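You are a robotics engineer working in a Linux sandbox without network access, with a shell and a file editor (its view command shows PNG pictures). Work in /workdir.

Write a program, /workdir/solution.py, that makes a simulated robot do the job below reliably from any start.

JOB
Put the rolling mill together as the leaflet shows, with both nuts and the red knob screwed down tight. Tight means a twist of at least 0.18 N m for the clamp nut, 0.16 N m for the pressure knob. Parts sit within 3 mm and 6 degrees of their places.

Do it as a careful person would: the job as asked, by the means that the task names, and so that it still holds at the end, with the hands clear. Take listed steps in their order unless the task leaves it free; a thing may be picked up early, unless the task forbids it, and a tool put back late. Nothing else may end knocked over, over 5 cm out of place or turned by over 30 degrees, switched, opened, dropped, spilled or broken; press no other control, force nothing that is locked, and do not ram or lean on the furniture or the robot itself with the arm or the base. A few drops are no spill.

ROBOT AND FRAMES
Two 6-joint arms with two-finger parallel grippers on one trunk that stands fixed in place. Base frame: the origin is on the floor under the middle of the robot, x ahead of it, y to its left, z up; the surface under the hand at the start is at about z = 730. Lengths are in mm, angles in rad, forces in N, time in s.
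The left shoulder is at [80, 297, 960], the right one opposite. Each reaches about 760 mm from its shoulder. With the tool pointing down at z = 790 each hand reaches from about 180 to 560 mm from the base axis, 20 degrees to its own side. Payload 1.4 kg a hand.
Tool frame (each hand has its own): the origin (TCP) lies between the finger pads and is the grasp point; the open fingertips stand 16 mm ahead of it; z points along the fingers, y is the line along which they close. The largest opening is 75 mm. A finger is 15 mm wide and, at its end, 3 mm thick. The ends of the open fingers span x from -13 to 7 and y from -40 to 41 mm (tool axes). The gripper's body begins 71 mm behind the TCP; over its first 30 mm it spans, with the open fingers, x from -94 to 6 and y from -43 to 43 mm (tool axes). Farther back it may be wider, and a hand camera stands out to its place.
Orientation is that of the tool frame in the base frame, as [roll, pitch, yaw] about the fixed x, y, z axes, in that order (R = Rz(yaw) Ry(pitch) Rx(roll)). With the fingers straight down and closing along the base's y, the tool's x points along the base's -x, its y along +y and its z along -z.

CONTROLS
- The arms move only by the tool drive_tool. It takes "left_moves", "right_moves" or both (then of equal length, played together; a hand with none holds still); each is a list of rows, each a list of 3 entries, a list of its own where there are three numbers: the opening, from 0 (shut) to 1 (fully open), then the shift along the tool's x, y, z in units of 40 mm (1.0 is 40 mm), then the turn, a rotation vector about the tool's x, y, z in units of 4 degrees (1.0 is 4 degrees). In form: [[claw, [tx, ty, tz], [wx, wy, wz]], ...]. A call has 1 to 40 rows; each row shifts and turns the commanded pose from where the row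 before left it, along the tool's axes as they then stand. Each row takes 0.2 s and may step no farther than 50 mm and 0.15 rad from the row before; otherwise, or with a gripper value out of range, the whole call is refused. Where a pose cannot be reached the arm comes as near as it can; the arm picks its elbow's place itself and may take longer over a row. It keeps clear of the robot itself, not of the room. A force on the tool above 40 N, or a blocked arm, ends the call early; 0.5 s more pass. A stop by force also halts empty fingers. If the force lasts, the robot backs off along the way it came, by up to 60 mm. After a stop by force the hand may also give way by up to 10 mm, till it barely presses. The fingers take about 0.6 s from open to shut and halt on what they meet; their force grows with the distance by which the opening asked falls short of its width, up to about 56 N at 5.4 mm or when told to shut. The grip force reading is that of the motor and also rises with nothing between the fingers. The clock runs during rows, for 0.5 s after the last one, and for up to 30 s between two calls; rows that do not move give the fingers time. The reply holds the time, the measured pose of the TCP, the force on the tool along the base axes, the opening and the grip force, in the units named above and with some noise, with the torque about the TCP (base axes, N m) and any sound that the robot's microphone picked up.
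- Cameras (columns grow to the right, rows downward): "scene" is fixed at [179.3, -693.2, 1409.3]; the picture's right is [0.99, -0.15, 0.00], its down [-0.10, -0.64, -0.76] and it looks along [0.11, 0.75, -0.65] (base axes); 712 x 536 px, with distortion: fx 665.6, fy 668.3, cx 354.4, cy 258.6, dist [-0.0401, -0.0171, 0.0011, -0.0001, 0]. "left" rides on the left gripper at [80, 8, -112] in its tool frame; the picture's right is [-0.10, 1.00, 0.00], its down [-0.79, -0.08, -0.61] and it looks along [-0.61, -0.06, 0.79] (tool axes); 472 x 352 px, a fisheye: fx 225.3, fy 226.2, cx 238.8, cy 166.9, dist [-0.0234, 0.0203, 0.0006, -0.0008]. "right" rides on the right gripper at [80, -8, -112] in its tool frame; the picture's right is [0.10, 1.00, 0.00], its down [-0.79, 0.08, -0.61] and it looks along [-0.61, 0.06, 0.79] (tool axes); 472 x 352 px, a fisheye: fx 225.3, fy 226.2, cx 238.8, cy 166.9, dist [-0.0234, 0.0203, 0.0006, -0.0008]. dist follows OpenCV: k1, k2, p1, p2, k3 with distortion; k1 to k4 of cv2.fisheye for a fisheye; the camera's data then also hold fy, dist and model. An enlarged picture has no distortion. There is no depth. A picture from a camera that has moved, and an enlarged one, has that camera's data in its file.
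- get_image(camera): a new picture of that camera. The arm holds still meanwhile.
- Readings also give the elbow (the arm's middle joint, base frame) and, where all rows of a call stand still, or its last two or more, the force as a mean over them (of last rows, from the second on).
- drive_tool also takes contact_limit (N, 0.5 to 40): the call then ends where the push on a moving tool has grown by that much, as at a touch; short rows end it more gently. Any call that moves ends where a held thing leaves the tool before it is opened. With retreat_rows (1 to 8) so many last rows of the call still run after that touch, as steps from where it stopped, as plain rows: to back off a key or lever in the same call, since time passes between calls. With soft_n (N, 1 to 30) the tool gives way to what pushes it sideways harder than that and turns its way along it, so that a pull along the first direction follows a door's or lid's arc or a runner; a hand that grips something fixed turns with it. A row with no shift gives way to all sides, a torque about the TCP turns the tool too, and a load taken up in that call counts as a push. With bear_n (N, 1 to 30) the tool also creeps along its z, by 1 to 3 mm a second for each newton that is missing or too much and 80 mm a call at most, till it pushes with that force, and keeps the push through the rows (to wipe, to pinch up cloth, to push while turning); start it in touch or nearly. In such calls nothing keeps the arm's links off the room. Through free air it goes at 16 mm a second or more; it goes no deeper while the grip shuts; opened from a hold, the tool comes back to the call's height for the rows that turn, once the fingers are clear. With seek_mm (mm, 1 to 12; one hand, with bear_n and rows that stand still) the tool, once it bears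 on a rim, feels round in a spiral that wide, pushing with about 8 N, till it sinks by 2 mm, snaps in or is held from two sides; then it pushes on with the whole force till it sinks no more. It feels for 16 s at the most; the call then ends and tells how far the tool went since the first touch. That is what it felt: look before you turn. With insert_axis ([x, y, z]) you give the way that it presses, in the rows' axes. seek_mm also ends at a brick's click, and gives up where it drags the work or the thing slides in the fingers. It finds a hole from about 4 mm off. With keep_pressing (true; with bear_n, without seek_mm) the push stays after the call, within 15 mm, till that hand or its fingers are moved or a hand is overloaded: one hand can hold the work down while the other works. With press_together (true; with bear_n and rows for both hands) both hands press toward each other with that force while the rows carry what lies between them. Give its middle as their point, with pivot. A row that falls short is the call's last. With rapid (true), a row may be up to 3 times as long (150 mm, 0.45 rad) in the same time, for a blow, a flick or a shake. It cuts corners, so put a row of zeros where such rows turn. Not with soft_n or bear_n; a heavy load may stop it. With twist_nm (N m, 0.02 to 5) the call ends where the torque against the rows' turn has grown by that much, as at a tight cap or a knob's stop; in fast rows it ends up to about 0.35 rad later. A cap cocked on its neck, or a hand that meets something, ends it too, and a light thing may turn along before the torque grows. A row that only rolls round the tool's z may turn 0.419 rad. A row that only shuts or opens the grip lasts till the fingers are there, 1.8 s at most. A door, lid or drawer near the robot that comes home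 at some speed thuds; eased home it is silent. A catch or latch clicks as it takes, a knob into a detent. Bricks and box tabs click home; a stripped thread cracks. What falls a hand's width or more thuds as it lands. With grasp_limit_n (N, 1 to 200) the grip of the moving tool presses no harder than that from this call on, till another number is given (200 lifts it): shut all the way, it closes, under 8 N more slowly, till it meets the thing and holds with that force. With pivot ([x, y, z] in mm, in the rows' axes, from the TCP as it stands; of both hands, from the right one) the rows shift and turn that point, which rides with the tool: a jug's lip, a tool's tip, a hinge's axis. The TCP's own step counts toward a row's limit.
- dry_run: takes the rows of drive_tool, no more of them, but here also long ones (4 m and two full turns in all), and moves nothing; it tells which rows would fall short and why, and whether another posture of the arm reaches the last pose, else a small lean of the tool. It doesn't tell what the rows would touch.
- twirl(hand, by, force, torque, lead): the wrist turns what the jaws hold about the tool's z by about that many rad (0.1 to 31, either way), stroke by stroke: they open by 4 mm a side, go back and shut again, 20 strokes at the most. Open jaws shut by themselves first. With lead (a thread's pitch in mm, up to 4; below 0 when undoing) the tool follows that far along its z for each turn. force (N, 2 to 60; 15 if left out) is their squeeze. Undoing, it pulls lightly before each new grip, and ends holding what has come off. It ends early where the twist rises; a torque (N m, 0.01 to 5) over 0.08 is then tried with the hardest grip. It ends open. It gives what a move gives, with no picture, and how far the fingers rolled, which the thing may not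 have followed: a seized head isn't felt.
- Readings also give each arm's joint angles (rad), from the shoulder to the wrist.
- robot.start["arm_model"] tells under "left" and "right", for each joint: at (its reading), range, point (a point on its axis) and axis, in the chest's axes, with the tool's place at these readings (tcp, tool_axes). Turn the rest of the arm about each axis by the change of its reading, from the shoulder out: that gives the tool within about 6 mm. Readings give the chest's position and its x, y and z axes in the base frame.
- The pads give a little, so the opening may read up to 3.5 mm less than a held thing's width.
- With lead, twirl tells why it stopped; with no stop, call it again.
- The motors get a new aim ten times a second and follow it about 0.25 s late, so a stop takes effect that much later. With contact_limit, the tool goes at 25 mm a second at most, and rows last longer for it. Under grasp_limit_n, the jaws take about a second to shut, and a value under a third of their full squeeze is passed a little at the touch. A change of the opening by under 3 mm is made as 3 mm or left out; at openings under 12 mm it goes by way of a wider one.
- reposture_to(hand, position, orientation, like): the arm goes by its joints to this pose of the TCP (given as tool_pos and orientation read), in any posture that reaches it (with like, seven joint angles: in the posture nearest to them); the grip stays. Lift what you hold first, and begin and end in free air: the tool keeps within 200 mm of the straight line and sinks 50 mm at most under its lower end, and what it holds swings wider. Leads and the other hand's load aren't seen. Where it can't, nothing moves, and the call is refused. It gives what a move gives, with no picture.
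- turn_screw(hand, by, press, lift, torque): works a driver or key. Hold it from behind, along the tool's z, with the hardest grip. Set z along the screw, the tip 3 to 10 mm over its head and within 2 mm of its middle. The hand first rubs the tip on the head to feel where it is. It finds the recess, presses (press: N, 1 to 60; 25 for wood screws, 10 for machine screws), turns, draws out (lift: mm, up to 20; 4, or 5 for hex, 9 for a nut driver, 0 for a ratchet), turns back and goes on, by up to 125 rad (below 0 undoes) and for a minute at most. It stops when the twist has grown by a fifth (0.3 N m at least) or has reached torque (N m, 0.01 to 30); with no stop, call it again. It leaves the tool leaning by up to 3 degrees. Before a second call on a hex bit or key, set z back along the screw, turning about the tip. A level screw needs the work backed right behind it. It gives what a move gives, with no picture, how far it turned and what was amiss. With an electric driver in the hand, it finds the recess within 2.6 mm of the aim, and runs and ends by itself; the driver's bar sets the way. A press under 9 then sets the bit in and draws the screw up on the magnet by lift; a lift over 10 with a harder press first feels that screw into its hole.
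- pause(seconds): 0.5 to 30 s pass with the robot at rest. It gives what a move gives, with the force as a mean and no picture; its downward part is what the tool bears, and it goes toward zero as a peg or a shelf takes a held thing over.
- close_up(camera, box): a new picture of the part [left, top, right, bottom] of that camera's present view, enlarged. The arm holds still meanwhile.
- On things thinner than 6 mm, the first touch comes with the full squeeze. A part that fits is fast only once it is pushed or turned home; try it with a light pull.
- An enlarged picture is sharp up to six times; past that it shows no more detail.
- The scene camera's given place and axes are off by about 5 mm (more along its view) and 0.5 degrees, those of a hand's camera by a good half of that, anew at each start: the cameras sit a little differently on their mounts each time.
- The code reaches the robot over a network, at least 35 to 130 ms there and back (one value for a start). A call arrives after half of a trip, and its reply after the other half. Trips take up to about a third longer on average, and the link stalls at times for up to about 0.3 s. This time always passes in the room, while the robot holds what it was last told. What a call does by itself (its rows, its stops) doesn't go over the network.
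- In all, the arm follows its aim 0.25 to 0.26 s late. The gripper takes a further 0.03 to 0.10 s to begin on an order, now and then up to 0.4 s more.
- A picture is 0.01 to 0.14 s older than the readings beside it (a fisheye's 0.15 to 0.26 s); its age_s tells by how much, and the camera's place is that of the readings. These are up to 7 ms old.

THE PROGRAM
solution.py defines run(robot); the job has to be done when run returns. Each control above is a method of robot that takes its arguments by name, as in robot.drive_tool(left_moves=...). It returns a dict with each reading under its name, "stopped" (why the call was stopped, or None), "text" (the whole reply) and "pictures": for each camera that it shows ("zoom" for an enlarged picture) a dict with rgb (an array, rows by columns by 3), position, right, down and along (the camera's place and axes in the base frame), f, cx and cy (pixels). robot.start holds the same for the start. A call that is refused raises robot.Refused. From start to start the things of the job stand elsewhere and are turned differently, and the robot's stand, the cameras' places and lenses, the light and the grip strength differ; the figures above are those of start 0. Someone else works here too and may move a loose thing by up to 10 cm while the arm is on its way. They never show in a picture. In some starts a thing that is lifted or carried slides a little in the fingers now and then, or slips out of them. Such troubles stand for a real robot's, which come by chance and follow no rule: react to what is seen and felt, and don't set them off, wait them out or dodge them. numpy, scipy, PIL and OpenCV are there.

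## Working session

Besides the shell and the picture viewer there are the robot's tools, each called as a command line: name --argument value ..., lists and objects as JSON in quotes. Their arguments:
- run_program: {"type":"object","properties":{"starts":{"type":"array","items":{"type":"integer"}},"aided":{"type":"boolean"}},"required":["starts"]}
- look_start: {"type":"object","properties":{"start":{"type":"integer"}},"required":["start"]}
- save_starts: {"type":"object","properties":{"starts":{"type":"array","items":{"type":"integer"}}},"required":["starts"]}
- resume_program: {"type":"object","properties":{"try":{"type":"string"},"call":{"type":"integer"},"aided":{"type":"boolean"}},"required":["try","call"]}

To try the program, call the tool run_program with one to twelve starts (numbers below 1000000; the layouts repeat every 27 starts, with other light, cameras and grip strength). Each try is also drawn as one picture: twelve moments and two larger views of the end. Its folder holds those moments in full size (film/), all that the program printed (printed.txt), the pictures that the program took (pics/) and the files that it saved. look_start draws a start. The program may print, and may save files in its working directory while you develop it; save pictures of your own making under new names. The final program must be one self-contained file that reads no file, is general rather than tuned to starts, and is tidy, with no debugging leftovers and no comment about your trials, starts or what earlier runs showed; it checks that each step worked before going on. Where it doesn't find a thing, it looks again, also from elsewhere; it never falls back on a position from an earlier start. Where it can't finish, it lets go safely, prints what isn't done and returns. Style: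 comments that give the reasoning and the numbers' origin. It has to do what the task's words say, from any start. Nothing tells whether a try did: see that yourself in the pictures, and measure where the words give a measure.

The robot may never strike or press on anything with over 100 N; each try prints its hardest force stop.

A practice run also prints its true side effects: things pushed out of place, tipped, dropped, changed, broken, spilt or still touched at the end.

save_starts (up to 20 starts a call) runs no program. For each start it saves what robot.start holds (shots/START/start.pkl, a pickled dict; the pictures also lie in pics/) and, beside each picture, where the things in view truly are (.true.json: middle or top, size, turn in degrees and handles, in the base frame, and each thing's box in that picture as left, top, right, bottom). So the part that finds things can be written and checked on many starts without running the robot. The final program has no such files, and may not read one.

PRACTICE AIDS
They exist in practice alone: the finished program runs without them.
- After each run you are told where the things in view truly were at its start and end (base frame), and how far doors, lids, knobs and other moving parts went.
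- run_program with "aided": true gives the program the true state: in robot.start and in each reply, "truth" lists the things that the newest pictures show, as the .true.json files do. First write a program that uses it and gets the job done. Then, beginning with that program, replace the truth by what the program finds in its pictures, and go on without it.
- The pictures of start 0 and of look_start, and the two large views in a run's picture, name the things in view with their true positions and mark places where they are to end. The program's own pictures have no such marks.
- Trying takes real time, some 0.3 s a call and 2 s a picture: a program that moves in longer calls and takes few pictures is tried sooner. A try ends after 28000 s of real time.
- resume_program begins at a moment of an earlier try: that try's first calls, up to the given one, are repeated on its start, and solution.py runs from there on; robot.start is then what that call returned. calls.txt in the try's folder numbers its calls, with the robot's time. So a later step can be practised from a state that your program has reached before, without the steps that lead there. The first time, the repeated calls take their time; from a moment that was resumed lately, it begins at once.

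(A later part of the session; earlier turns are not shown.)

```bash
cd /workdir && ls && wc -l solution.py && tail -5 solution.py
```

```text
dev
log.txt
mock
pics
runs
shots
solution.py
src
start0
view
2520 solution.py
_run=run;Fitter=Dev
def run(robot):
  try:
    _run(Counted(robot));note('FINISHED',CLOCK[0],time.time()-T0)
  except Exception: traceback.print_exc(file=sys.stdout)
```

run_program --starts '[76,68,69,53,31,38,51,30]'

```text
start 76: the program ran to its end; ended at 2579 s after 1072 calls; force stops 0; side effects: none; picture: runs/032_start76/film.png
truly, at the start (base frame, mm): short bearing block middle [331.0, 349.0, 748.0], turned -54.0 degrees; short bearing block middle [249.0, 368.0, 744.0], turned 90.0 degrees; tall bearing block middle [430.0, 151.0, 756.0], turned 103.0 degrees; tall bearing block middle [446.0, 347.0, 756.0], turned 30.0 degrees; plain roller middle [243.0, 257.0, 756.0], turned -90.0 degrees; dimpled roller middle [201.0, 80.0, 756.0], turned -101.0 degrees; pressure yoke middle [239.0, -213.0, 752.0], turned -90.0 degrees; bridge plate middle [316.0, -213.0, 752.0], turned -90.0 degrees; steel gear middle [355.0, -379.0, 747.0], turned -168.0 degrees; steel gear middle [324.0, 128.0, 756.0], turned 178.0 degrees; gear guard middle [566.0, -153.0, 744.0], turned 10.0 degrees; hand wheel middle [464.0, 453.0, 740.0], turned 135.0 degrees; feed rest middle [552.0, 302.0, 761.0], turned -49.0 degrees; clamp nut middle [420.0, -344.0, 737.0], turned 75.0 degrees; clamp nut middle [495.0, -45.0, 746.0], turned 161.0 degrees; pressure knob middle [460.0, -118.0, 752.0], turned -95.0 degrees
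truly, at the end (base frame, mm): short bearing block middle [353.0, -11.0, 788.0], turned -90.0 degrees; short bearing block middle [354.0, 77.0, 788.0], turned 90.0 degrees; tall bearing block middle [354.0, 77.0, 815.0], turned 90.0 degrees; tall bearing block middle [353.0, -11.0, 815.0], turned 90.0 degrees; plain roller middle [354.0, 33.0, 791.0], turned -90.0 degrees; dimpled roller middle [354.0, 23.0, 825.0], turned -90.0 degrees; pressure yoke middle [354.0, 34.0, 845.0], turned -90.0 degrees; bridge plate middle [353.0, 34.0, 866.0], turned -90.0 degrees; steel gear middle [353.0, -31.0, 790.0], turned -90.0 degrees; steel gear middle [353.0, -31.0, 825.0], turned 90.0 degrees; gear guard middle [353.0, -38.0, 801.0], turned -91.0 degrees; hand wheel middle [354.0, 101.0, 790.0], turned -90.0 degrees; feed rest middle [304.0, 34.0, 782.0], turned -91.0 degrees; clamp nut middle [374.0, -11.0, 878.0], turned -53.0 degrees; clamp nut middle [333.0, 77.0, 878.0], turned -77.0 degrees; pressure knob middle [353.0, 34.0, 885.0], turned -158.0 degrees
the gear guard is the other way round
the feed rest does not go in
The mill is together, and its nuts and knob are tight.

start 68: the program ran to its end; ended at 3338 s after 1418 calls; force stops 0; side effects: none; picture: runs/032_start68/film.png
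truly, at the start (base frame, mm): short bearing block middle [510.0, 300.0, 748.0], turned -18.0 degrees; short bearing block middle [604.0, 258.0, 748.0], turned 110.0 degrees; tall bearing block middle [589.0, 74.0, 756.0], turned -171.0 degrees; tall bearing block middle [451.0, 97.0, 756.0], turned 83.0 degrees; plain roller middle [393.0, 207.0, 756.0], turned -90.0 degrees; dimpled roller middle [548.0, 177.0, 756.0], turned 149.0 degrees; pressure yoke middle [389.0, -263.0, 752.0], turned -90.0 degrees; bridge plate middle [466.0, -263.0, 752.0], turned -90.0 degrees; steel gear middle [397.0, -21.0, 756.0], turned -120.0 degrees; steel gear middle [330.0, -236.0, 747.0], turned 66.0 degrees; gear guard middle [735.0, -379.0, 749.0], turned -8.0 degrees; hand wheel middle [615.0, -86.0, 749.0], turned -12.0 degrees; feed rest middle [476.0, -160.0, 770.0], turned -129.0 degrees; clamp nut middle [664.0, -196.0, 741.0], turned 131.0 degrees; clamp nut middle [373.0, -176.0, 746.0], turned 65.0 degrees; pressure knob middle [662.0, -244.0, 748.0], turned -12.0 degrees
truly, at the end (base frame, mm): short bearing block middle [502.0, 29.0, 788.0], turned -90.0 degrees; short bearing block middle [502.0, -60.0, 788.0], turned 90.0 degrees; tall bearing block middle [502.0, 29.0, 815.0], turned -90.0 degrees; tall bearing block middle [502.0, -60.0, 815.0], turned 90.0 degrees; plain roller middle [502.0, -16.0, 791.0], turned -90.0 degrees; dimpled roller middle [502.0, -26.0, 825.0], turned -90.0 degrees; pressure yoke middle [502.0, -15.0, 845.0], turned -90.0 degrees; bridge plate middle [501.0, -15.0, 866.0], turned -90.0 degrees; steel gear middle [502.0, -81.0, 790.0], turned -90.0 degrees; steel gear middle [502.0, -79.0, 825.0], turned -90.0 degrees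; gear guard middle [501.0, -87.0, 801.0], turned -90.0 degrees; hand wheel middle [502.0, 52.0, 790.0], turned -90.0 degrees; feed rest middle [453.0, -15.0, 782.0], turned 91.0 degrees; clamp nut middle [481.0, 29.0, 878.0], turned 135.0 degrees; clamp nut middle [523.0, -59.0, 878.0], turned 33.0 degrees; pressure knob middle [501.0, -15.0, 885.0], turned 72.0 degrees
the hand did not get round the tall bearing block
the tall bearing block does not go in
the pressure knob is not where it was
the left arm was stopped: stopped in row 7 (left hand): the held thing left the tool; the commanded pose is now the measured one
The mill is together, and its nuts and knob are tight.

start 69: the program ran to its end; ended at 2957 s after 1224 calls; force stops 0; side effects: none; picture: runs/032_start69/film.png
truly, at the start (base frame, mm): short bearing block middle [463.0, 532.0, 739.0], turned 24.0 degrees; short bearing block middle [587.0, 186.0, 748.0], turned 34.0 degrees; tall bearing block middle [525.0, 306.0, 756.0], turned 43.0 degrees; tall bearing block middle [580.0, 337.0, 756.0], turned 133.0 degrees; plain roller middle [377.0, 270.0, 756.0], turned -94.0 degrees; dimpled roller middle [411.0, 455.0, 756.0], turned 1.0 degrees; pressure yoke middle [372.0, -8.0, 752.0], turned -93.0 degrees; bridge plate middle [466.0, -63.0, 752.0], turned -90.0 degrees; steel gear middle [386.0, -128.0, 756.0], turned 168.0 degrees; steel gear middle [534.0, -84.0, 756.0], turned -60.0 degrees; gear guard middle [484.0, 50.0, 789.0], turned 163.0 degrees; hand wheel middle [693.0, 486.0, 740.0], turned 73.0 degrees; feed rest middle [551.0, 523.0, 761.0], turned 180.0 degrees; clamp nut middle [387.0, 126.0, 746.0], turned 100.0 degrees; clamp nut middle [697.0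, 169.0, 737.0], turned -176.0 degrees; pressure knob middle [682.0, -101.0, 743.0], turned -13.0 degrees
truly, at the end (base frame, mm): short bearing block middle [501.0, 140.0, 788.0], turned -90.0 degrees; short bearing block middle [501.0, 228.0, 788.0], turned 90.0 degrees; tall bearing block middle [501.0, 140.0, 815.0], turned 90.0 degrees; tall bearing block middle [501.0, 229.0, 815.0], turned 90.0 degrees; plain roller middle [501.0, 183.0, 791.0], turned -90.0 degrees; dimpled roller middle [502.0, 174.0, 825.0], turned -90.0 degrees; pressure yoke middle [501.0, 185.0, 845.0], turned -90.0 degrees; bridge plate middle [501.0, 185.0, 866.0], turned -90.0 degrees; steel gear middle [502.0, 119.0, 825.0], turned -90.0 degrees; steel gear middle [502.0, 119.0, 790.0], turned 90.0 degrees; gear guard middle [501.0, 113.0, 801.0], turned -90.0 degrees; hand wheel middle [501.0, 251.0, 790.0], turned -90.0 degrees; feed rest middle [452.0, 184.0, 782.0], turned 90.0 degrees; clamp nut middle [480.0, 228.0, 878.0], turned 97.0 degrees; clamp nut middle [522.0, 140.0, 878.0], turned -142.0 degrees; pressure knob middle [501.0, 185.0, 885.0], turned 146.0 degrees
the left arm cannot follow a straight line there
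the hand did not get round the bridge plate
The mill is together, and its nuts and knob are tight.

start 53: the program ran to its end; ended at 2955 s after 1170 calls; force stops 0; side effects: none; picture: runs/032_start53/film.png
truly, at the start (base frame, mm): short bearing block middle [386.0, 317.0, 748.0], turned -90.0 degrees; short bearing block middle [261.0, 152.0, 748.0], turned 4.0 degrees; tall bearing block middle [399.0, 152.0, 756.0], turned 47.0 degrees; tall bearing block middle [531.0, 206.0, 751.0], turned -48.0 degrees; plain roller middle [495.0, 395.0, 747.0], turned 19.0 degrees; dimpled roller middle [274.0, 356.0, 756.0], turned 75.0 degrees; pressure yoke middle [226.0, -208.0, 752.0], turned 56.0 degrees; bridge plate middle [316.0, -213.0, 752.0], turned -90.0 degrees; steel gear middle [334.0, -116.0, 756.0], turned 108.0 degrees; steel gear middle [211.0, 65.0, 756.0], turned 127.0 degrees; gear guard middle [221.0, -57.0, 789.0], turned -16.0 degrees; hand wheel middle [240.0, 215.0, 749.0], turned -7.0 degrees; feed rest middle [455.0, 223.0, 770.0], turned 7.0 degrees; clamp nut middle [419.0, -325.0, 742.0], turned 0.0 degrees; clamp nut middle [333.0, 123.0, 746.0], turned 30.0 degrees; pressure knob middle [395.0, -104.0, 752.0], turned 169.0 degrees
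truly, at the end (base frame, mm): short bearing block middle [352.0, -11.0, 788.0], turned -90.0 degrees; short bearing block middle [352.0, 78.0, 788.0], turned 90.0 degrees; tall bearing block middle [351.0, 78.0, 815.0], turned 90.0 degrees; tall bearing block middle [351.0, -10.0, 815.0], turned -90.0 degrees; plain roller middle [352.0, 34.0, 791.0], turned -90.0 degrees; dimpled roller middle [351.0, 24.0, 825.0], turned -90.0 degrees; pressure yoke middle [351.0, 34.0, 845.0], turned 90.0 degrees; bridge plate middle [351.0, 34.0, 866.0], turned -90.0 degrees; steel gear middle [352.0, -31.0, 790.0], turned 90.0 degrees; steel gear middle [351.0, -30.0, 825.0], turned 90.0 degrees; gear guard middle [351.0, -38.0, 801.0], turned -90.0 degrees; hand wheel middle [352.0, 102.0, 790.0], turned -90.0 degrees; feed rest middle [302.0, 34.0, 782.0], turned 90.0 degrees; clamp nut middle [330.0, 78.0, 878.0], turned 139.0 degrees; clamp nut middle [372.0, -10.0, 878.0], turned -23.0 degrees; pressure knob middle [351.0, 34.0, 885.0], turned -171.0 degrees
the gear guard is the other way round
The mill is together, and its nuts and knob are tight.

start 31: the program ran to its end; ended at 2794 s after 1125 calls; force stops 0; side effects: none; picture: runs/032_start31/film.png
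truly, at the start (base frame, mm): short bearing block middle [292.0, 419.0, 745.0], turned -49.0 degrees; short bearing block middle [295.0, 348.0, 748.0], turned -112.0 degrees; tall bearing block middle [532.0, 58.0, 747.0], turned -93.0 degrees; tall bearing block middle [317.0, 203.0, 756.0], turned 123.0 degrees; plain roller middle [200.0, 125.0, 756.0], turned 83.0 degrees; dimpled roller middle [274.0, 511.0, 747.0], turned 41.0 degrees; pressure yoke middle [225.0, -81.0, 752.0], turned -89.0 degrees; bridge plate middle [316.0, -163.0, 752.0], turned -90.0 degrees; steel gear middle [396.0, -331.0, 747.0], turned 108.0 degrees; steel gear middle [308.0, -40.0, 756.0], turned 75.0 degrees; gear guard middle [505.0, -3.0, 789.0], turned 151.0 degrees; hand wheel middle [527.0, 376.0, 741.0], turned -180.0 degrees; feed rest middle [463.0, 263.0, 770.0], turned 170.0 degrees; clamp nut middle [230.0, -212.0, 746.0], turned 33.0 degrees; clamp nut middle [472.0, -172.0, 746.0], turned -139.0 degrees; pressure knob middle [447.0, 70.0, 752.0], turned 18.0 degrees
truly, at the end (base frame, mm): short bearing block middle [352.0, 39.0, 788.0], turned -90.0 degrees; short bearing block middle [352.0, 127.0, 788.0], turned -90.0 degrees; tall bearing block middle [352.0, 127.0, 815.0], turned -90.0 degrees; tall bearing block middle [352.0, 39.0, 815.0], turned 90.0 degrees; plain roller middle [352.0, 83.0, 791.0], turned -90.0 degrees; dimpled roller middle [352.0, 72.0, 825.0], turned -90.0 degrees; pressure yoke middle [351.0, 84.0, 845.0], turned -90.0 degrees; bridge plate middle [351.0, 83.0, 866.0], turned -90.0 degrees; steel gear middle [352.0, 18.0, 825.0], turned 90.0 degrees; steel gear middle [352.0, 18.0, 790.0], turned 90.0 degrees; gear guard middle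 [352.0, 11.0, 801.0], turned -91.0 degrees; hand wheel middle [352.0, 151.0, 790.0], turned -90.0 degrees; feed rest middle [303.0, 84.0, 782.0], turned -90.0 degrees; clamp nut middle [331.0, 127.0, 878.0], turned 55.0 degrees; clamp nut middle [373.0, 39.0, 878.0], turned 45.0 degrees; pressure knob middle [351.0, 83.0, 885.0], turned 116.0 degrees
the hand did not get round the dimpled roller
the hand did not get round the dimpled roller
the left arm was stopped: stopped in row 38 (left hand): the held thing left the tool; the commanded pose is now the measured one
the right arm was stopped: stopped in row 5 (right hand): the held thing left the tool; the commanded pose is now the measured one
The mill is together, and its nuts and knob are tight.

start 38: the program ran to its end; ended at 3453 s after 1465 calls; force stops 0; side effects: none; picture: runs/032_start38/film.png
truly, at the start (base frame, mm): short bearing block middle [486.0, 272.0, 744.0], turned 175.0 degrees; short bearing block middle [317.0, -73.0, 748.0], turned 104.0 degrees; tall bearing block middle [514.0, 328.0, 747.0], turned 64.0 degrees; tall bearing block middle [671.0, 260.0, 747.0], turned -156.0 degrees; plain roller middle [340.0, 45.0, 756.0], turned 89.0 degrees; dimpled roller middle [411.0, 146.0, 756.0], turned -90.0 degrees; pressure yoke middle [305.0, -377.0, 752.0], turned -99.0 degrees; bridge plate middle [416.0, -313.0, 752.0], turned -90.0 degrees; steel gear middle [342.0, -136.0, 756.0], turned 161.0 degrees; steel gear middle [673.0, -415.0, 747.0], turned 43.0 degrees; gear guard middle [349.0, -255.0, 789.0], turned -2.0 degrees; hand wheel middle [637.0, 144.0, 741.0], turned 180.0 degrees; feed rest middle [550.0, -3.0, 770.0], turned 2.0 degrees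; clamp nut middle [533.0, -466.0, 737.0], turned -131.0 degrees; clamp nut middle [599.0, -67.0, 746.0], turned -10.0 degrees; pressure knob middle [445.0, -196.0, 752.0], turned 45.0 degrees
truly, at the end (base frame, mm): short bearing block middle [454.0, -111.0, 788.0], turned 90.0 degrees; short bearing block middle [454.0, -23.0, 788.0], turned 90.0 degrees; tall bearing block middle [453.0, -111.0, 815.0], turned 90.0 degrees; tall bearing block middle [453.0, -23.0, 815.0], turned 90.0 degrees; plain roller middle [454.0, -68.0, 791.0], turned 90.0 degrees; dimpled roller middle [454.0, -77.0, 825.0], turned -90.0 degrees; pressure yoke middle [454.0, -66.0, 845.0], turned -90.0 degrees; bridge plate middle [454.0, -66.0, 866.0], turned -90.0 degrees; steel gear middle [454.0, -132.0, 790.0], turned -90.0 degrees; steel gear middle [454.0, -130.0, 825.0], turned 90.0 degrees; gear guard middle [453.0, -138.0, 801.0], turned -91.0 degrees; hand wheel middle [454.0, 1.0, 790.0], turned -90.0 degrees; feed rest middle [405.0, -66.0, 782.0], turned 91.0 degrees; clamp nut middle [475.0, -111.0, 878.0], turned 108.0 degrees; clamp nut middle [433.0, -22.0, 878.0], turned -13.0 degrees; pressure knob middle [454.0, -66.0, 885.0], turned -90.0 degrees
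the clamp nut is not where it was
the pressure knob does not go in
the pressure knob does not go in
The mill is together, and its nuts and knob are tight.

start 51: the program ran to its end; ended at 3411 s after 1387 calls; force stops 0; side effects: none; picture: runs/032_start51/film.png
truly, at the start (base frame, mm): short bearing block middle [462.0, 392.0, 739.0], turned 109.0 degrees; short bearing block middle [642.0, -3.0, 739.0], turned -28.0 degrees; tall bearing block middle [655.0, 331.0, 747.0], turned -12.0 degrees; tall bearing block middle [513.0, 332.0, 756.0], turned 114.0 degrees; plain roller middle [358.0, 332.0, 756.0], turned -78.0 degrees; dimpled roller middle [441.0, 175.0, 756.0], turned 146.0 degrees; pressure yoke middle [339.0, -213.0, 752.0], turned -90.0 degrees; bridge plate middle [416.0, -213.0, 752.0], turned -90.0 degrees; steel gear middle [340.0, 45.0, 756.0], turned 157.0 degrees; steel gear middle [385.0, -104.0, 756.0], turned -115.0 degrees; gear guard middle [573.0, -202.0, 789.0], turned -63.0 degrees; hand wheel middle [677.0, 421.0, 740.0], turned -108.0 degrees; feed rest middle [342.0, -41.0, 770.0], turned -85.0 degrees; clamp nut middle [599.0, -378.0, 737.0], turned -97.0 degrees; clamp nut middle [413.0, -359.0, 737.0], turned 153.0 degrees; pressure knob middle [632.0, -73.0, 744.0], turned 177.0 degrees
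truly, at the end (base frame, mm): short bearing block middle [452.0, -11.0, 788.0], turned 90.0 degrees; short bearing block middle [453.0, 77.0, 788.0], turned -90.0 degrees; tall bearing block middle [453.0, 78.0, 815.0], turned -90.0 degrees; tall bearing block middle [452.0, -11.0, 815.0], turned 90.0 degrees; plain roller middle [452.0, 34.0, 791.0], turned -90.0 degrees; dimpled roller middle [452.0, 23.0, 825.0], turned -90.0 degrees; pressure yoke middle [452.0, 34.0, 845.0], turned -90.0 degrees; bridge plate middle [452.0, 33.0, 866.0], turned -90.0 degrees; steel gear middle [452.0, -30.0, 825.0], turned -90.0 degrees; steel gear middle [453.0, -31.0, 790.0], turned -90.0 degrees; gear guard middle [452.0, -39.0, 801.0], turned -90.0 degrees; hand wheel middle [452.0, 102.0, 790.0], turned -90.0 degrees; feed rest middle [403.0, 34.0, 782.0], turned -91.0 degrees; clamp nut middle [473.0, -11.0, 878.0], turned -64.0 degrees; clamp nut middle [431.0, 77.0, 878.0], turned 5.0 degrees; pressure knob middle [452.0, 33.0, 885.0], turned 150.0 degrees
the clamp nut does not go in
the clamp nut does not go in
The mill is together, and its nuts and knob are tight.

start 30: the program ran to its end; ended at 3653 s after 1369 calls; force stops 0; side effects: none; picture: runs/032_start30/film.png
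truly, at the start (base frame, mm): short bearing block middle [453.0, 463.0, 748.0], turned -124.0 degrees; short bearing block middle [657.0, 456.0, 739.0], turned 96.0 degrees; tall bearing block middle [275.0, 345.0, 751.0], turned 29.0 degrees; tall bearing block middle [648.0, 303.0, 747.0], turned -24.0 degrees; plain roller middle [371.0, 527.0, 752.0], turned -87.0 degrees; dimpled roller middle [541.0, 551.0, 747.0], turned -175.0 degrees; pressure yoke middle [339.0, -63.0, 752.0], turned -90.0 degrees; bridge plate middle [416.0, -63.0, 752.0], turned -90.0 degrees; steel gear middle [532.0, 213.0, 756.0], turned 21.0 degrees; steel gear middle [328.0, 81.0, 756.0], turned 13.0 degrees; gear guard middle [463.0, 34.0, 789.0], turned -15.0 degrees; hand wheel middle [525.0, 355.0, 752.0], turned -18.0 degrees; feed rest middle [449.0, 284.0, 770.0], turned 154.0 degrees; clamp nut middle [288.0, -44.0, 741.0], turned 83.0 degrees; clamp nut middle [413.0, 40.0, 746.0], turned -116.0 degrees; pressure knob middle [617.0, -120.0, 748.0], turned -27.0 degrees
truly, at the end (base frame, mm): short bearing block middle [452.0, 227.0, 788.0], turned -90.0 degrees; tall bearing block middle [452.0, 139.0, 815.0], turned -90.0 degrees; tall bearing block middle [452.0, 227.0, 815.0], turned 90.0 degrees; plain roller middle [452.0, 182.0, 791.0], turned 90.0 degrees; dimpled roller middle [452.0, 173.0, 825.0], turned -91.0 degrees; pressure yoke middle [452.0, 183.0, 845.0], turned -91.0 degrees; bridge plate middle [451.0, 183.0, 866.0], turned -90.0 degrees; steel gear middle [452.0, 118.0, 825.0], turned -91.0 degrees; steel gear middle [452.0, 118.0, 790.0], turned -90.0 degrees; gear guard middle [451.0, 110.0, 801.0], turned -90.0 degrees; hand wheel middle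 [453.0, 251.0, 790.0], turned -90.0 degrees; feed rest middle [403.0, 183.0, 782.0], turned 90.0 degrees; clamp nut middle [473.0, 139.0, 878.0], turned -61.0 degrees; clamp nut middle [431.0, 227.0, 878.0], turned -118.0 degrees; pressure knob middle [451.0, 183.0, 885.0], turned -177.0 degrees
the left arm was stopped: stopped in row 1 (left hand): the held thing left the tool; the commanded pose is now the measured one
the hand did not get round the steel gear
the hand did not get round the steel gear
The mill is together, and its nuts and knob are tight.
```

```bash
cd /workdir && cp -r src /tmp/src032 && cp -r src dev/src032 && ls runs/032_start76 | head -30 && cat dev/sum.sh && cat runs/032_start76/printed.txt | tail -30
```

```text
calls.txt
film
film.png
log.txt
pics
printed.txt
solution.py
state-1.pkl
state0.pkl
state1.pkl
state10.pkl
state11.pkl
state12.pkl
state13.pkl
state14.pkl
state15.pkl
state2.pkl
state3.pkl
state4.pkl
state5.pkl
state6.pkl
state7.pkl
state8.pkl
state9.pkl
survey.pkl
v
#!/bin/sh
# sum.sh RUNNUMBER: setbacks and step times
for d in /workdir/runs/$1_start*; do echo "== $(basename $d)"; grep -v "^the \|^no " $d/printed.txt | tail -12 | cut -c1-200
awk '/ STEP /{for(i=1;i<=NF;i++) if($i=="sim") printf "[%s %s@%s] ",$3,$1,$(i+1)} /SETBACK|FINISHED| jam |survey/{printf "\n   %s\n",substr($0,1,130)} /REPLY/ && !/reposture|torque grew/{printf "\n   %s\n",substr($0,1,230)}' $d/log.txt | grep -v '^$'; done
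the gear guard is the other way round
the feed rest does not go in
The mill is together, and its nuts and knob are tight.
```

View /workdir/runs/032_start76/film.png

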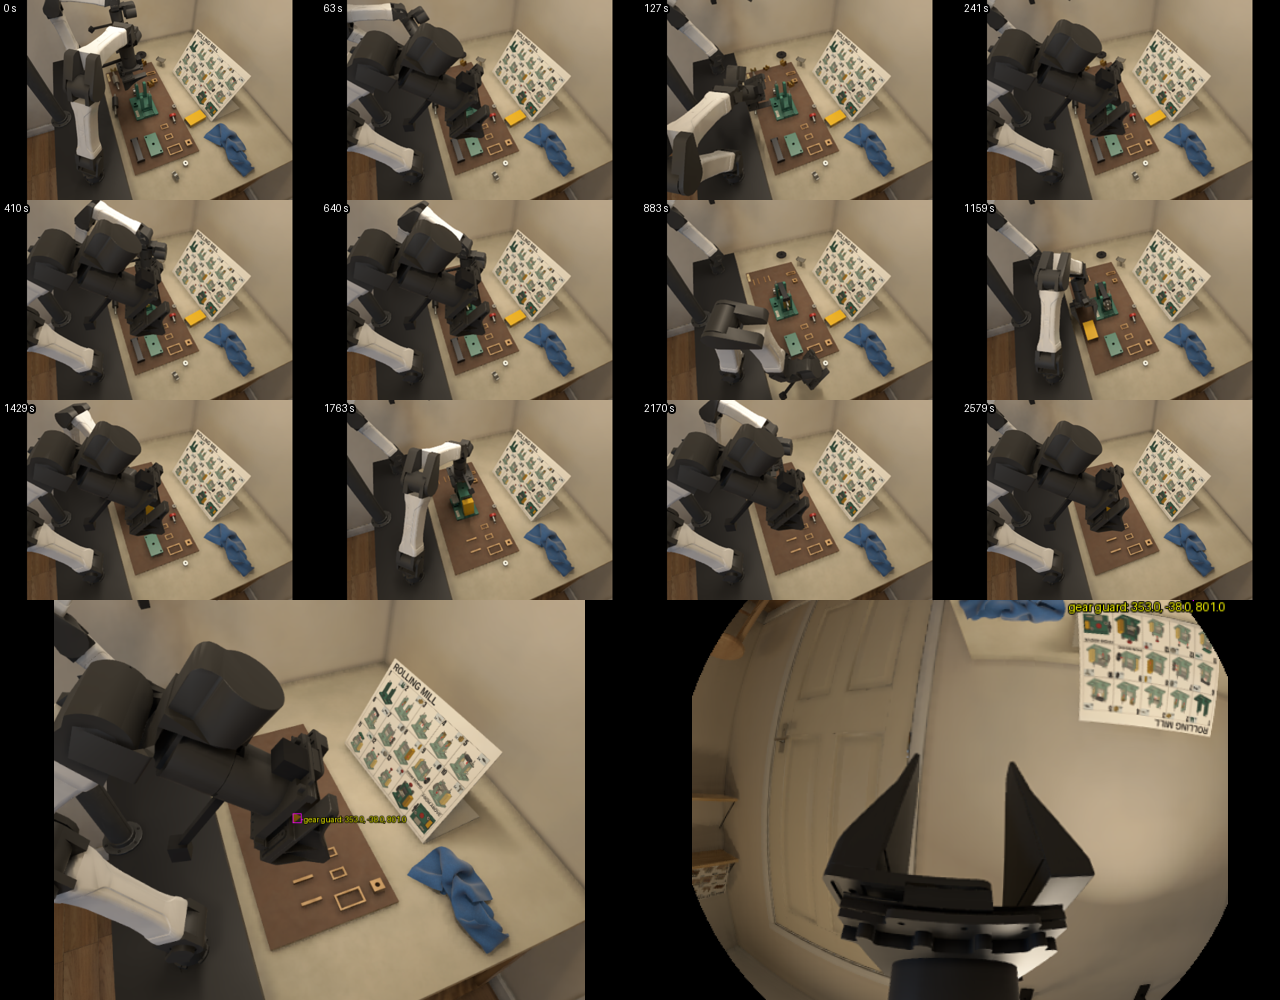

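```bash
cd /workdir && dev/sum.sh 032 | cut -c1-260; ls runs/032_start76/film; ls runs/032_start76/pics | tail -5; ls runs/032_start76/v | wc -l
```

```text
== 032_start30
The mill is together, and its nuts and knob are tight.
   c86 survey 15 missing ['clamp nut'] 75 390
[-1 c86@207] [0 c86@207] [1 c129@332] 
   c144 REPLY drive_tool stopped in row 1 (left hand): the held thing left the tool; the commanded pose is now the measured one ['stopped in row 1 (left hand): the held thing left the tool; the commanded pose is now the measured one'
   c144 SETBACK the left arm was stopped: stopped in row 1 (left hand): the held thing left the tool; the commanded pose is now the m
[2 c195@494] [3 c261@676] [4 c303@768] [5 c357@891] [6 c407@994] [7 c445@1080] 
   c478 SETBACK the hand did not get round the steel gear
   c495 SETBACK the hand did not get round the steel gear
[8 c538@1426] 
   c650 survey 15 missing ['steel gear'] 59 3161
[9 c784@2143] 
   c868 jam [ 3.9 -1.   4.9 -0.1 -1.3  0.3]
[10 c890@2436] [11 c959@2598] [12 c997@2687] [13 c1037@2767] [14 c1134@3015] [15 c1233@3283] 
   c1369 FINISHED 3652.80 6547.53
== 032_start31
The mill is together, and its nuts and knob are tight.
   c87 survey 16 missing [] 142 442
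[-1 c87@210] [0 c87@210] [1 c126@319] [2 c159@384] [3 c235@567] [4 c274@653] 
   c325 jam [ 0.5 -1.2  3.8 -0.4 -0.5 -0.2]
[5 c342@816] 
   c356 SETBACK the hand did not get round the dimpled roller
   c371 SETBACK the hand did not get round the dimpled roller
[6 c416@996] [7 c451@1076] [8 c488@1171] [9 c553@1327] [10 c603@1432] [11 c648@1530] 
   c663 REPLY drive_tool stopped in row 38 (left hand): the held thing left the tool; the commanded pose is now the measured one ['heard: thud', 'stopped in row 38 (left hand): the held thing left the tool; the commanded pose is now 
   c663 SETBACK the left arm was stopped: stopped in row 38 (left hand): the held thing left the tool; the commanded pose is now the 
[12 c754@1844] [13 c792@1917] 
   c805 REPLY drive_tool stopped in row 5 (right hand): the held thing left the tool; the commanded pose is now the measured one ['stopped in row 5 (right hand): the held thing left the tool; the commanded pose is now the measured on
   c805 SETBACK the right arm was stopped: stopped in row 5 (right hand): the held thing left the tool; the commanded pose is now the
[14 c900@2193] [15 c998@2444] 
   c1125 FINISHED 2793.80 5656.65
== 032_start38
The mill is together, and its nuts and knob are tight.
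   c87 survey 16 missing [] 93 433
[-1 c87@205] [0 c95@260] 
   c128 jam [ 1.6 -0.4 77.4  0.7 -4.3  1.1]
[1 c151@400] [2 c210@540] [3 c253@633] [4 c294@716] [5 c352@843] [6 c396@930] [7 c441@1034] [8 c504@1201] [9 c548@1276] [10 c595@1371] [11 c648@1490] [12 c690@1582] [13 c734@1673] [14 c839@1919] 
   c962 survey 16 missing [] 33 3932
   c968 SETBACK the clamp nut is not where it was
[15 c1085@2501] 
   c1122 jam [ 2.1  2.3  2.9  1.3 -0.4 -0.6]
   c1141 jam [ 4.3  2.5  5.4  1.6 -1.  -0.7]
   c1157 jam [-0.5  4.8  8.6  2.8 -0.3 -0.2]
   c1176 jam [-1.5  2.   6.2  1.4 -0.3  0.4]
   c1195 jam [ 0.1  2.6 11.4  1.4 -0.6 -0.1]
   c1214 jam [-0.6  4.7 13.1  2.5 -0.2 -1. ]
   c1215 SETBACK the pressure knob does not go in
   c1238 jam [-0.1 -0.7  5.1 -0.1 -0.9  0.4]
   c1257 jam [ 5.  -1.5  9.7 -1.  -2.4  0.5]
   c1276 jam [ 0.9 -2.6  8.3 -0.8 -2.4  0.7]
   c1295 jam [ 0.2  1.5  6.2  0.4 -0.8 -0.1]
   c1314 jam [ 5.8  1.7  9.3  0.4 -2.5  0.6]
   c1327 jam [-0.1  1.6  6.9  0.4 -1.5 -0.2]
   c1328 SETBACK the pressure knob does not go in
   c1465 FINISHED 3453.00 6902.97
== 032_start51
The mill is together, and its nuts and knob are tight.
   c85 survey 16 missing [] 91 453
[-1 c85@205] [0 c85@205] [1 c128@329] [2 c169@418] [3 c215@530] [4 c266@642] [5 c338@810] [6 c406@977] [7 c450@1075] [8 c483@1161] [9 c530@1276] 
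   c591 jam [0.6 3.1 6.3 1.6 0.  0.2]
   c607 jam [ 0.8  3.2  6.   1.7 -0.   0.1]
[10 c631@1550] [11 c677@1651] [12 c720@1751] [13 c752@1814] [14 c914@2183] 
   c949 jam [ 5.3  4.7  8.7  1.  -3.1 -0. ]
   c968 jam [ 5.   4.5  9.6  1.4 -2.7 -0.1]
   c981 jam [ 5.5  3.3 11.7  1.8 -3.2 -0. ]
   c1000 jam [ 5.2  3.3 13.3  1.  -3.2 -0.1]
   c1019 jam [ 6.2 -0.6 15.9  1.2 -3.4 -0.4]
   c1038 jam [-3.   2.8 16.5  0.5 -2.5  0.2]
   c1039 SETBACK the clamp nut does not go in
   c1065 jam [ 3.8  7.5  4.6  3.  -1.3  0.2]
   c1080 jam [ 1.7  6.2  4.5  2.7 -0.9  0.3]
   c1093 jam [ 0.9  5.5  4.4  2.5 -0.9  0.4]
   c1105 jam [ 2.   6.1  4.1  2.6 -0.6  0.3]
   c1118 jam [ 4.   5.   4.1  2.6 -0.9  0.3]
   c1127 jam [ 0.5  6.6  4.   2.4 -1.   0.2]
   c1128 SETBACK the clamp nut does not go in
[15 c1225@3016] 
   c1387 FINISHED 3411.20 6953.10
== 032_start53
The mill is together, and its nuts and knob are tight.
   c85 survey 15 missing ['clamp nut'] 192 447
[-1 c85@212] [0 c112@319] [1 c151@402] [2 c198@530] [3 c243@627] [4 c278@696] [5 c314@762] [6 c360@869] [7 c415@1000] [8 c459@1111] [9 c524@1269] 
   c576 SETBACK the gear guard is the other way round
[10 c651@1660] [11 c701@1764] [12 c730@1836] [13 c773@1928] [14 c865@2160] [15 c1061@2676] 
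   c1170 FINISHED 2954.70 5481.81
== 032_start68
The mill is together, and its nuts and knob are tight.
   c86 survey 14 missing ['clamp nut', 'pressure knob'] 104 455
[-1 c86@213] [0 c86@213] [1 c119@314] [2 c154@388] [3 c199@490] [4 c239@577] 
   c254 SETBACK the hand did not get round the tall bearing block
   c297 jam [ 9.6 -3.3 63.1 -1.3 -3.1  0.7]
   c310 jam [10.  -4.2 63.1 -1.4 -3.4  0.5]
   c329 jam [10.2 -7.9 63.5 -1.7 -3.2  0.4]
   c342 jam [10.1 -3.5 63.1 -1.3 -2.8  0.4]
   c358 jam [11.1 -5.9 63.1 -1.8 -3.1  0.2]
   c368 jam [ 8.6 -5.3 63.  -1.8 -3.1  0.1]
   c369 SETBACK the tall bearing block does not go in
[5 c415@1042] [6 c485@1194] [7 c526@1279] [8 c595@1492] [9 c640@1575] [10 c732@1845] [11 c807@2014] [12 c839@2078] [13 c872@2144] [14 c1033@2481] [15 c1195@2820] 
   c1227 SETBACK the pressure knob is not where it was
   c1244 REPLY drive_tool stopped in row 7 (left hand): the held thing left the tool; the commanded pose is now the measured one ['stopped in row 7 (left hand): the held thing left the tool; the commanded pose is now the measured one
   c1244 SETBACK the left arm was stopped: stopped in row 7 (left hand): the held thing left the tool; the commanded pose is now the 
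   c1418 FINISHED 3337.90 6371.21
== 032_start69
The mill is together, and its nuts and knob are tight.
   c86 survey 16 missing [] 85 434
[-1 c86@201] [0 c112@305] [1 c150@384] [2 c209@522] [3 c254@628] [4 c298@725] [5 c334@802] [6 c380@896] [7 c417@971] [8 c496@1189] [9 c545@1299] 
   c584 SETBACK the left arm cannot follow a straight line there
   c638 jam [ 3.7 -0.1  5.3  0.  -1.4 -0.1]
[10 c651@1595] [11 c703@1707] [12 c746@1798] 
   c764 SETBACK the hand did not get round the bridge plate
[13 c803@1940] [14 c953@2278] [15 c1050@2521] 
   c1224 FINISHED 2957.10 5972.03
== 032_start76
The mill is together, and its nuts and knob are tight.
   c85 survey 16 missing [] 185 462
[-1 c85@207] [0 c85@207] [1 c122@310] [2 c173@424] [3 c216@518] [4 c250@588] [5 c281@645] [6 c333@759] [7 c372@843] [8 c410@934] [9 c471@1088] 
   c485 SETBACK the gear guard is the other way round
[10 c541@1253] [11 c587@1346] 
   c617 jam [ 1.8  0.8  5.5  0.4 -1.5  0.6]
   c627 jam [ 1.5  0.1  5.5  0.2 -1.4  0.8]
   c637 jam [ 1.3 -6.2 14.6 -1.  -1.  -0.7]
   c653 jam [ 2.2  1.2  5.8  0.1 -1.4  1. ]
   c666 jam [ 2.   0.5  5.7  0.5 -1.3  0.9]
   c679 jam [ 1.8  0.5  5.2  0.  -1.5  1.1]
   c680 SETBACK the feed rest does not go in
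[12 c701@1689] [13 c737@1769] [14 c840@2019] [15 c944@2278] 
   c1072 FINISHED 2578.80 5334.87
00_0s.png
01_63s.png
02_127s.png
03_241s.png
04_410s.png
05_640s.png
06_883s.png
07_1159s.png
08_1429s.png
09_1763s.png
10_2170s.png
11_2579s.png
985_zoom.png
990_zoom.json
990_zoom.png
995_zoom.json
995_zoom.png
824
```

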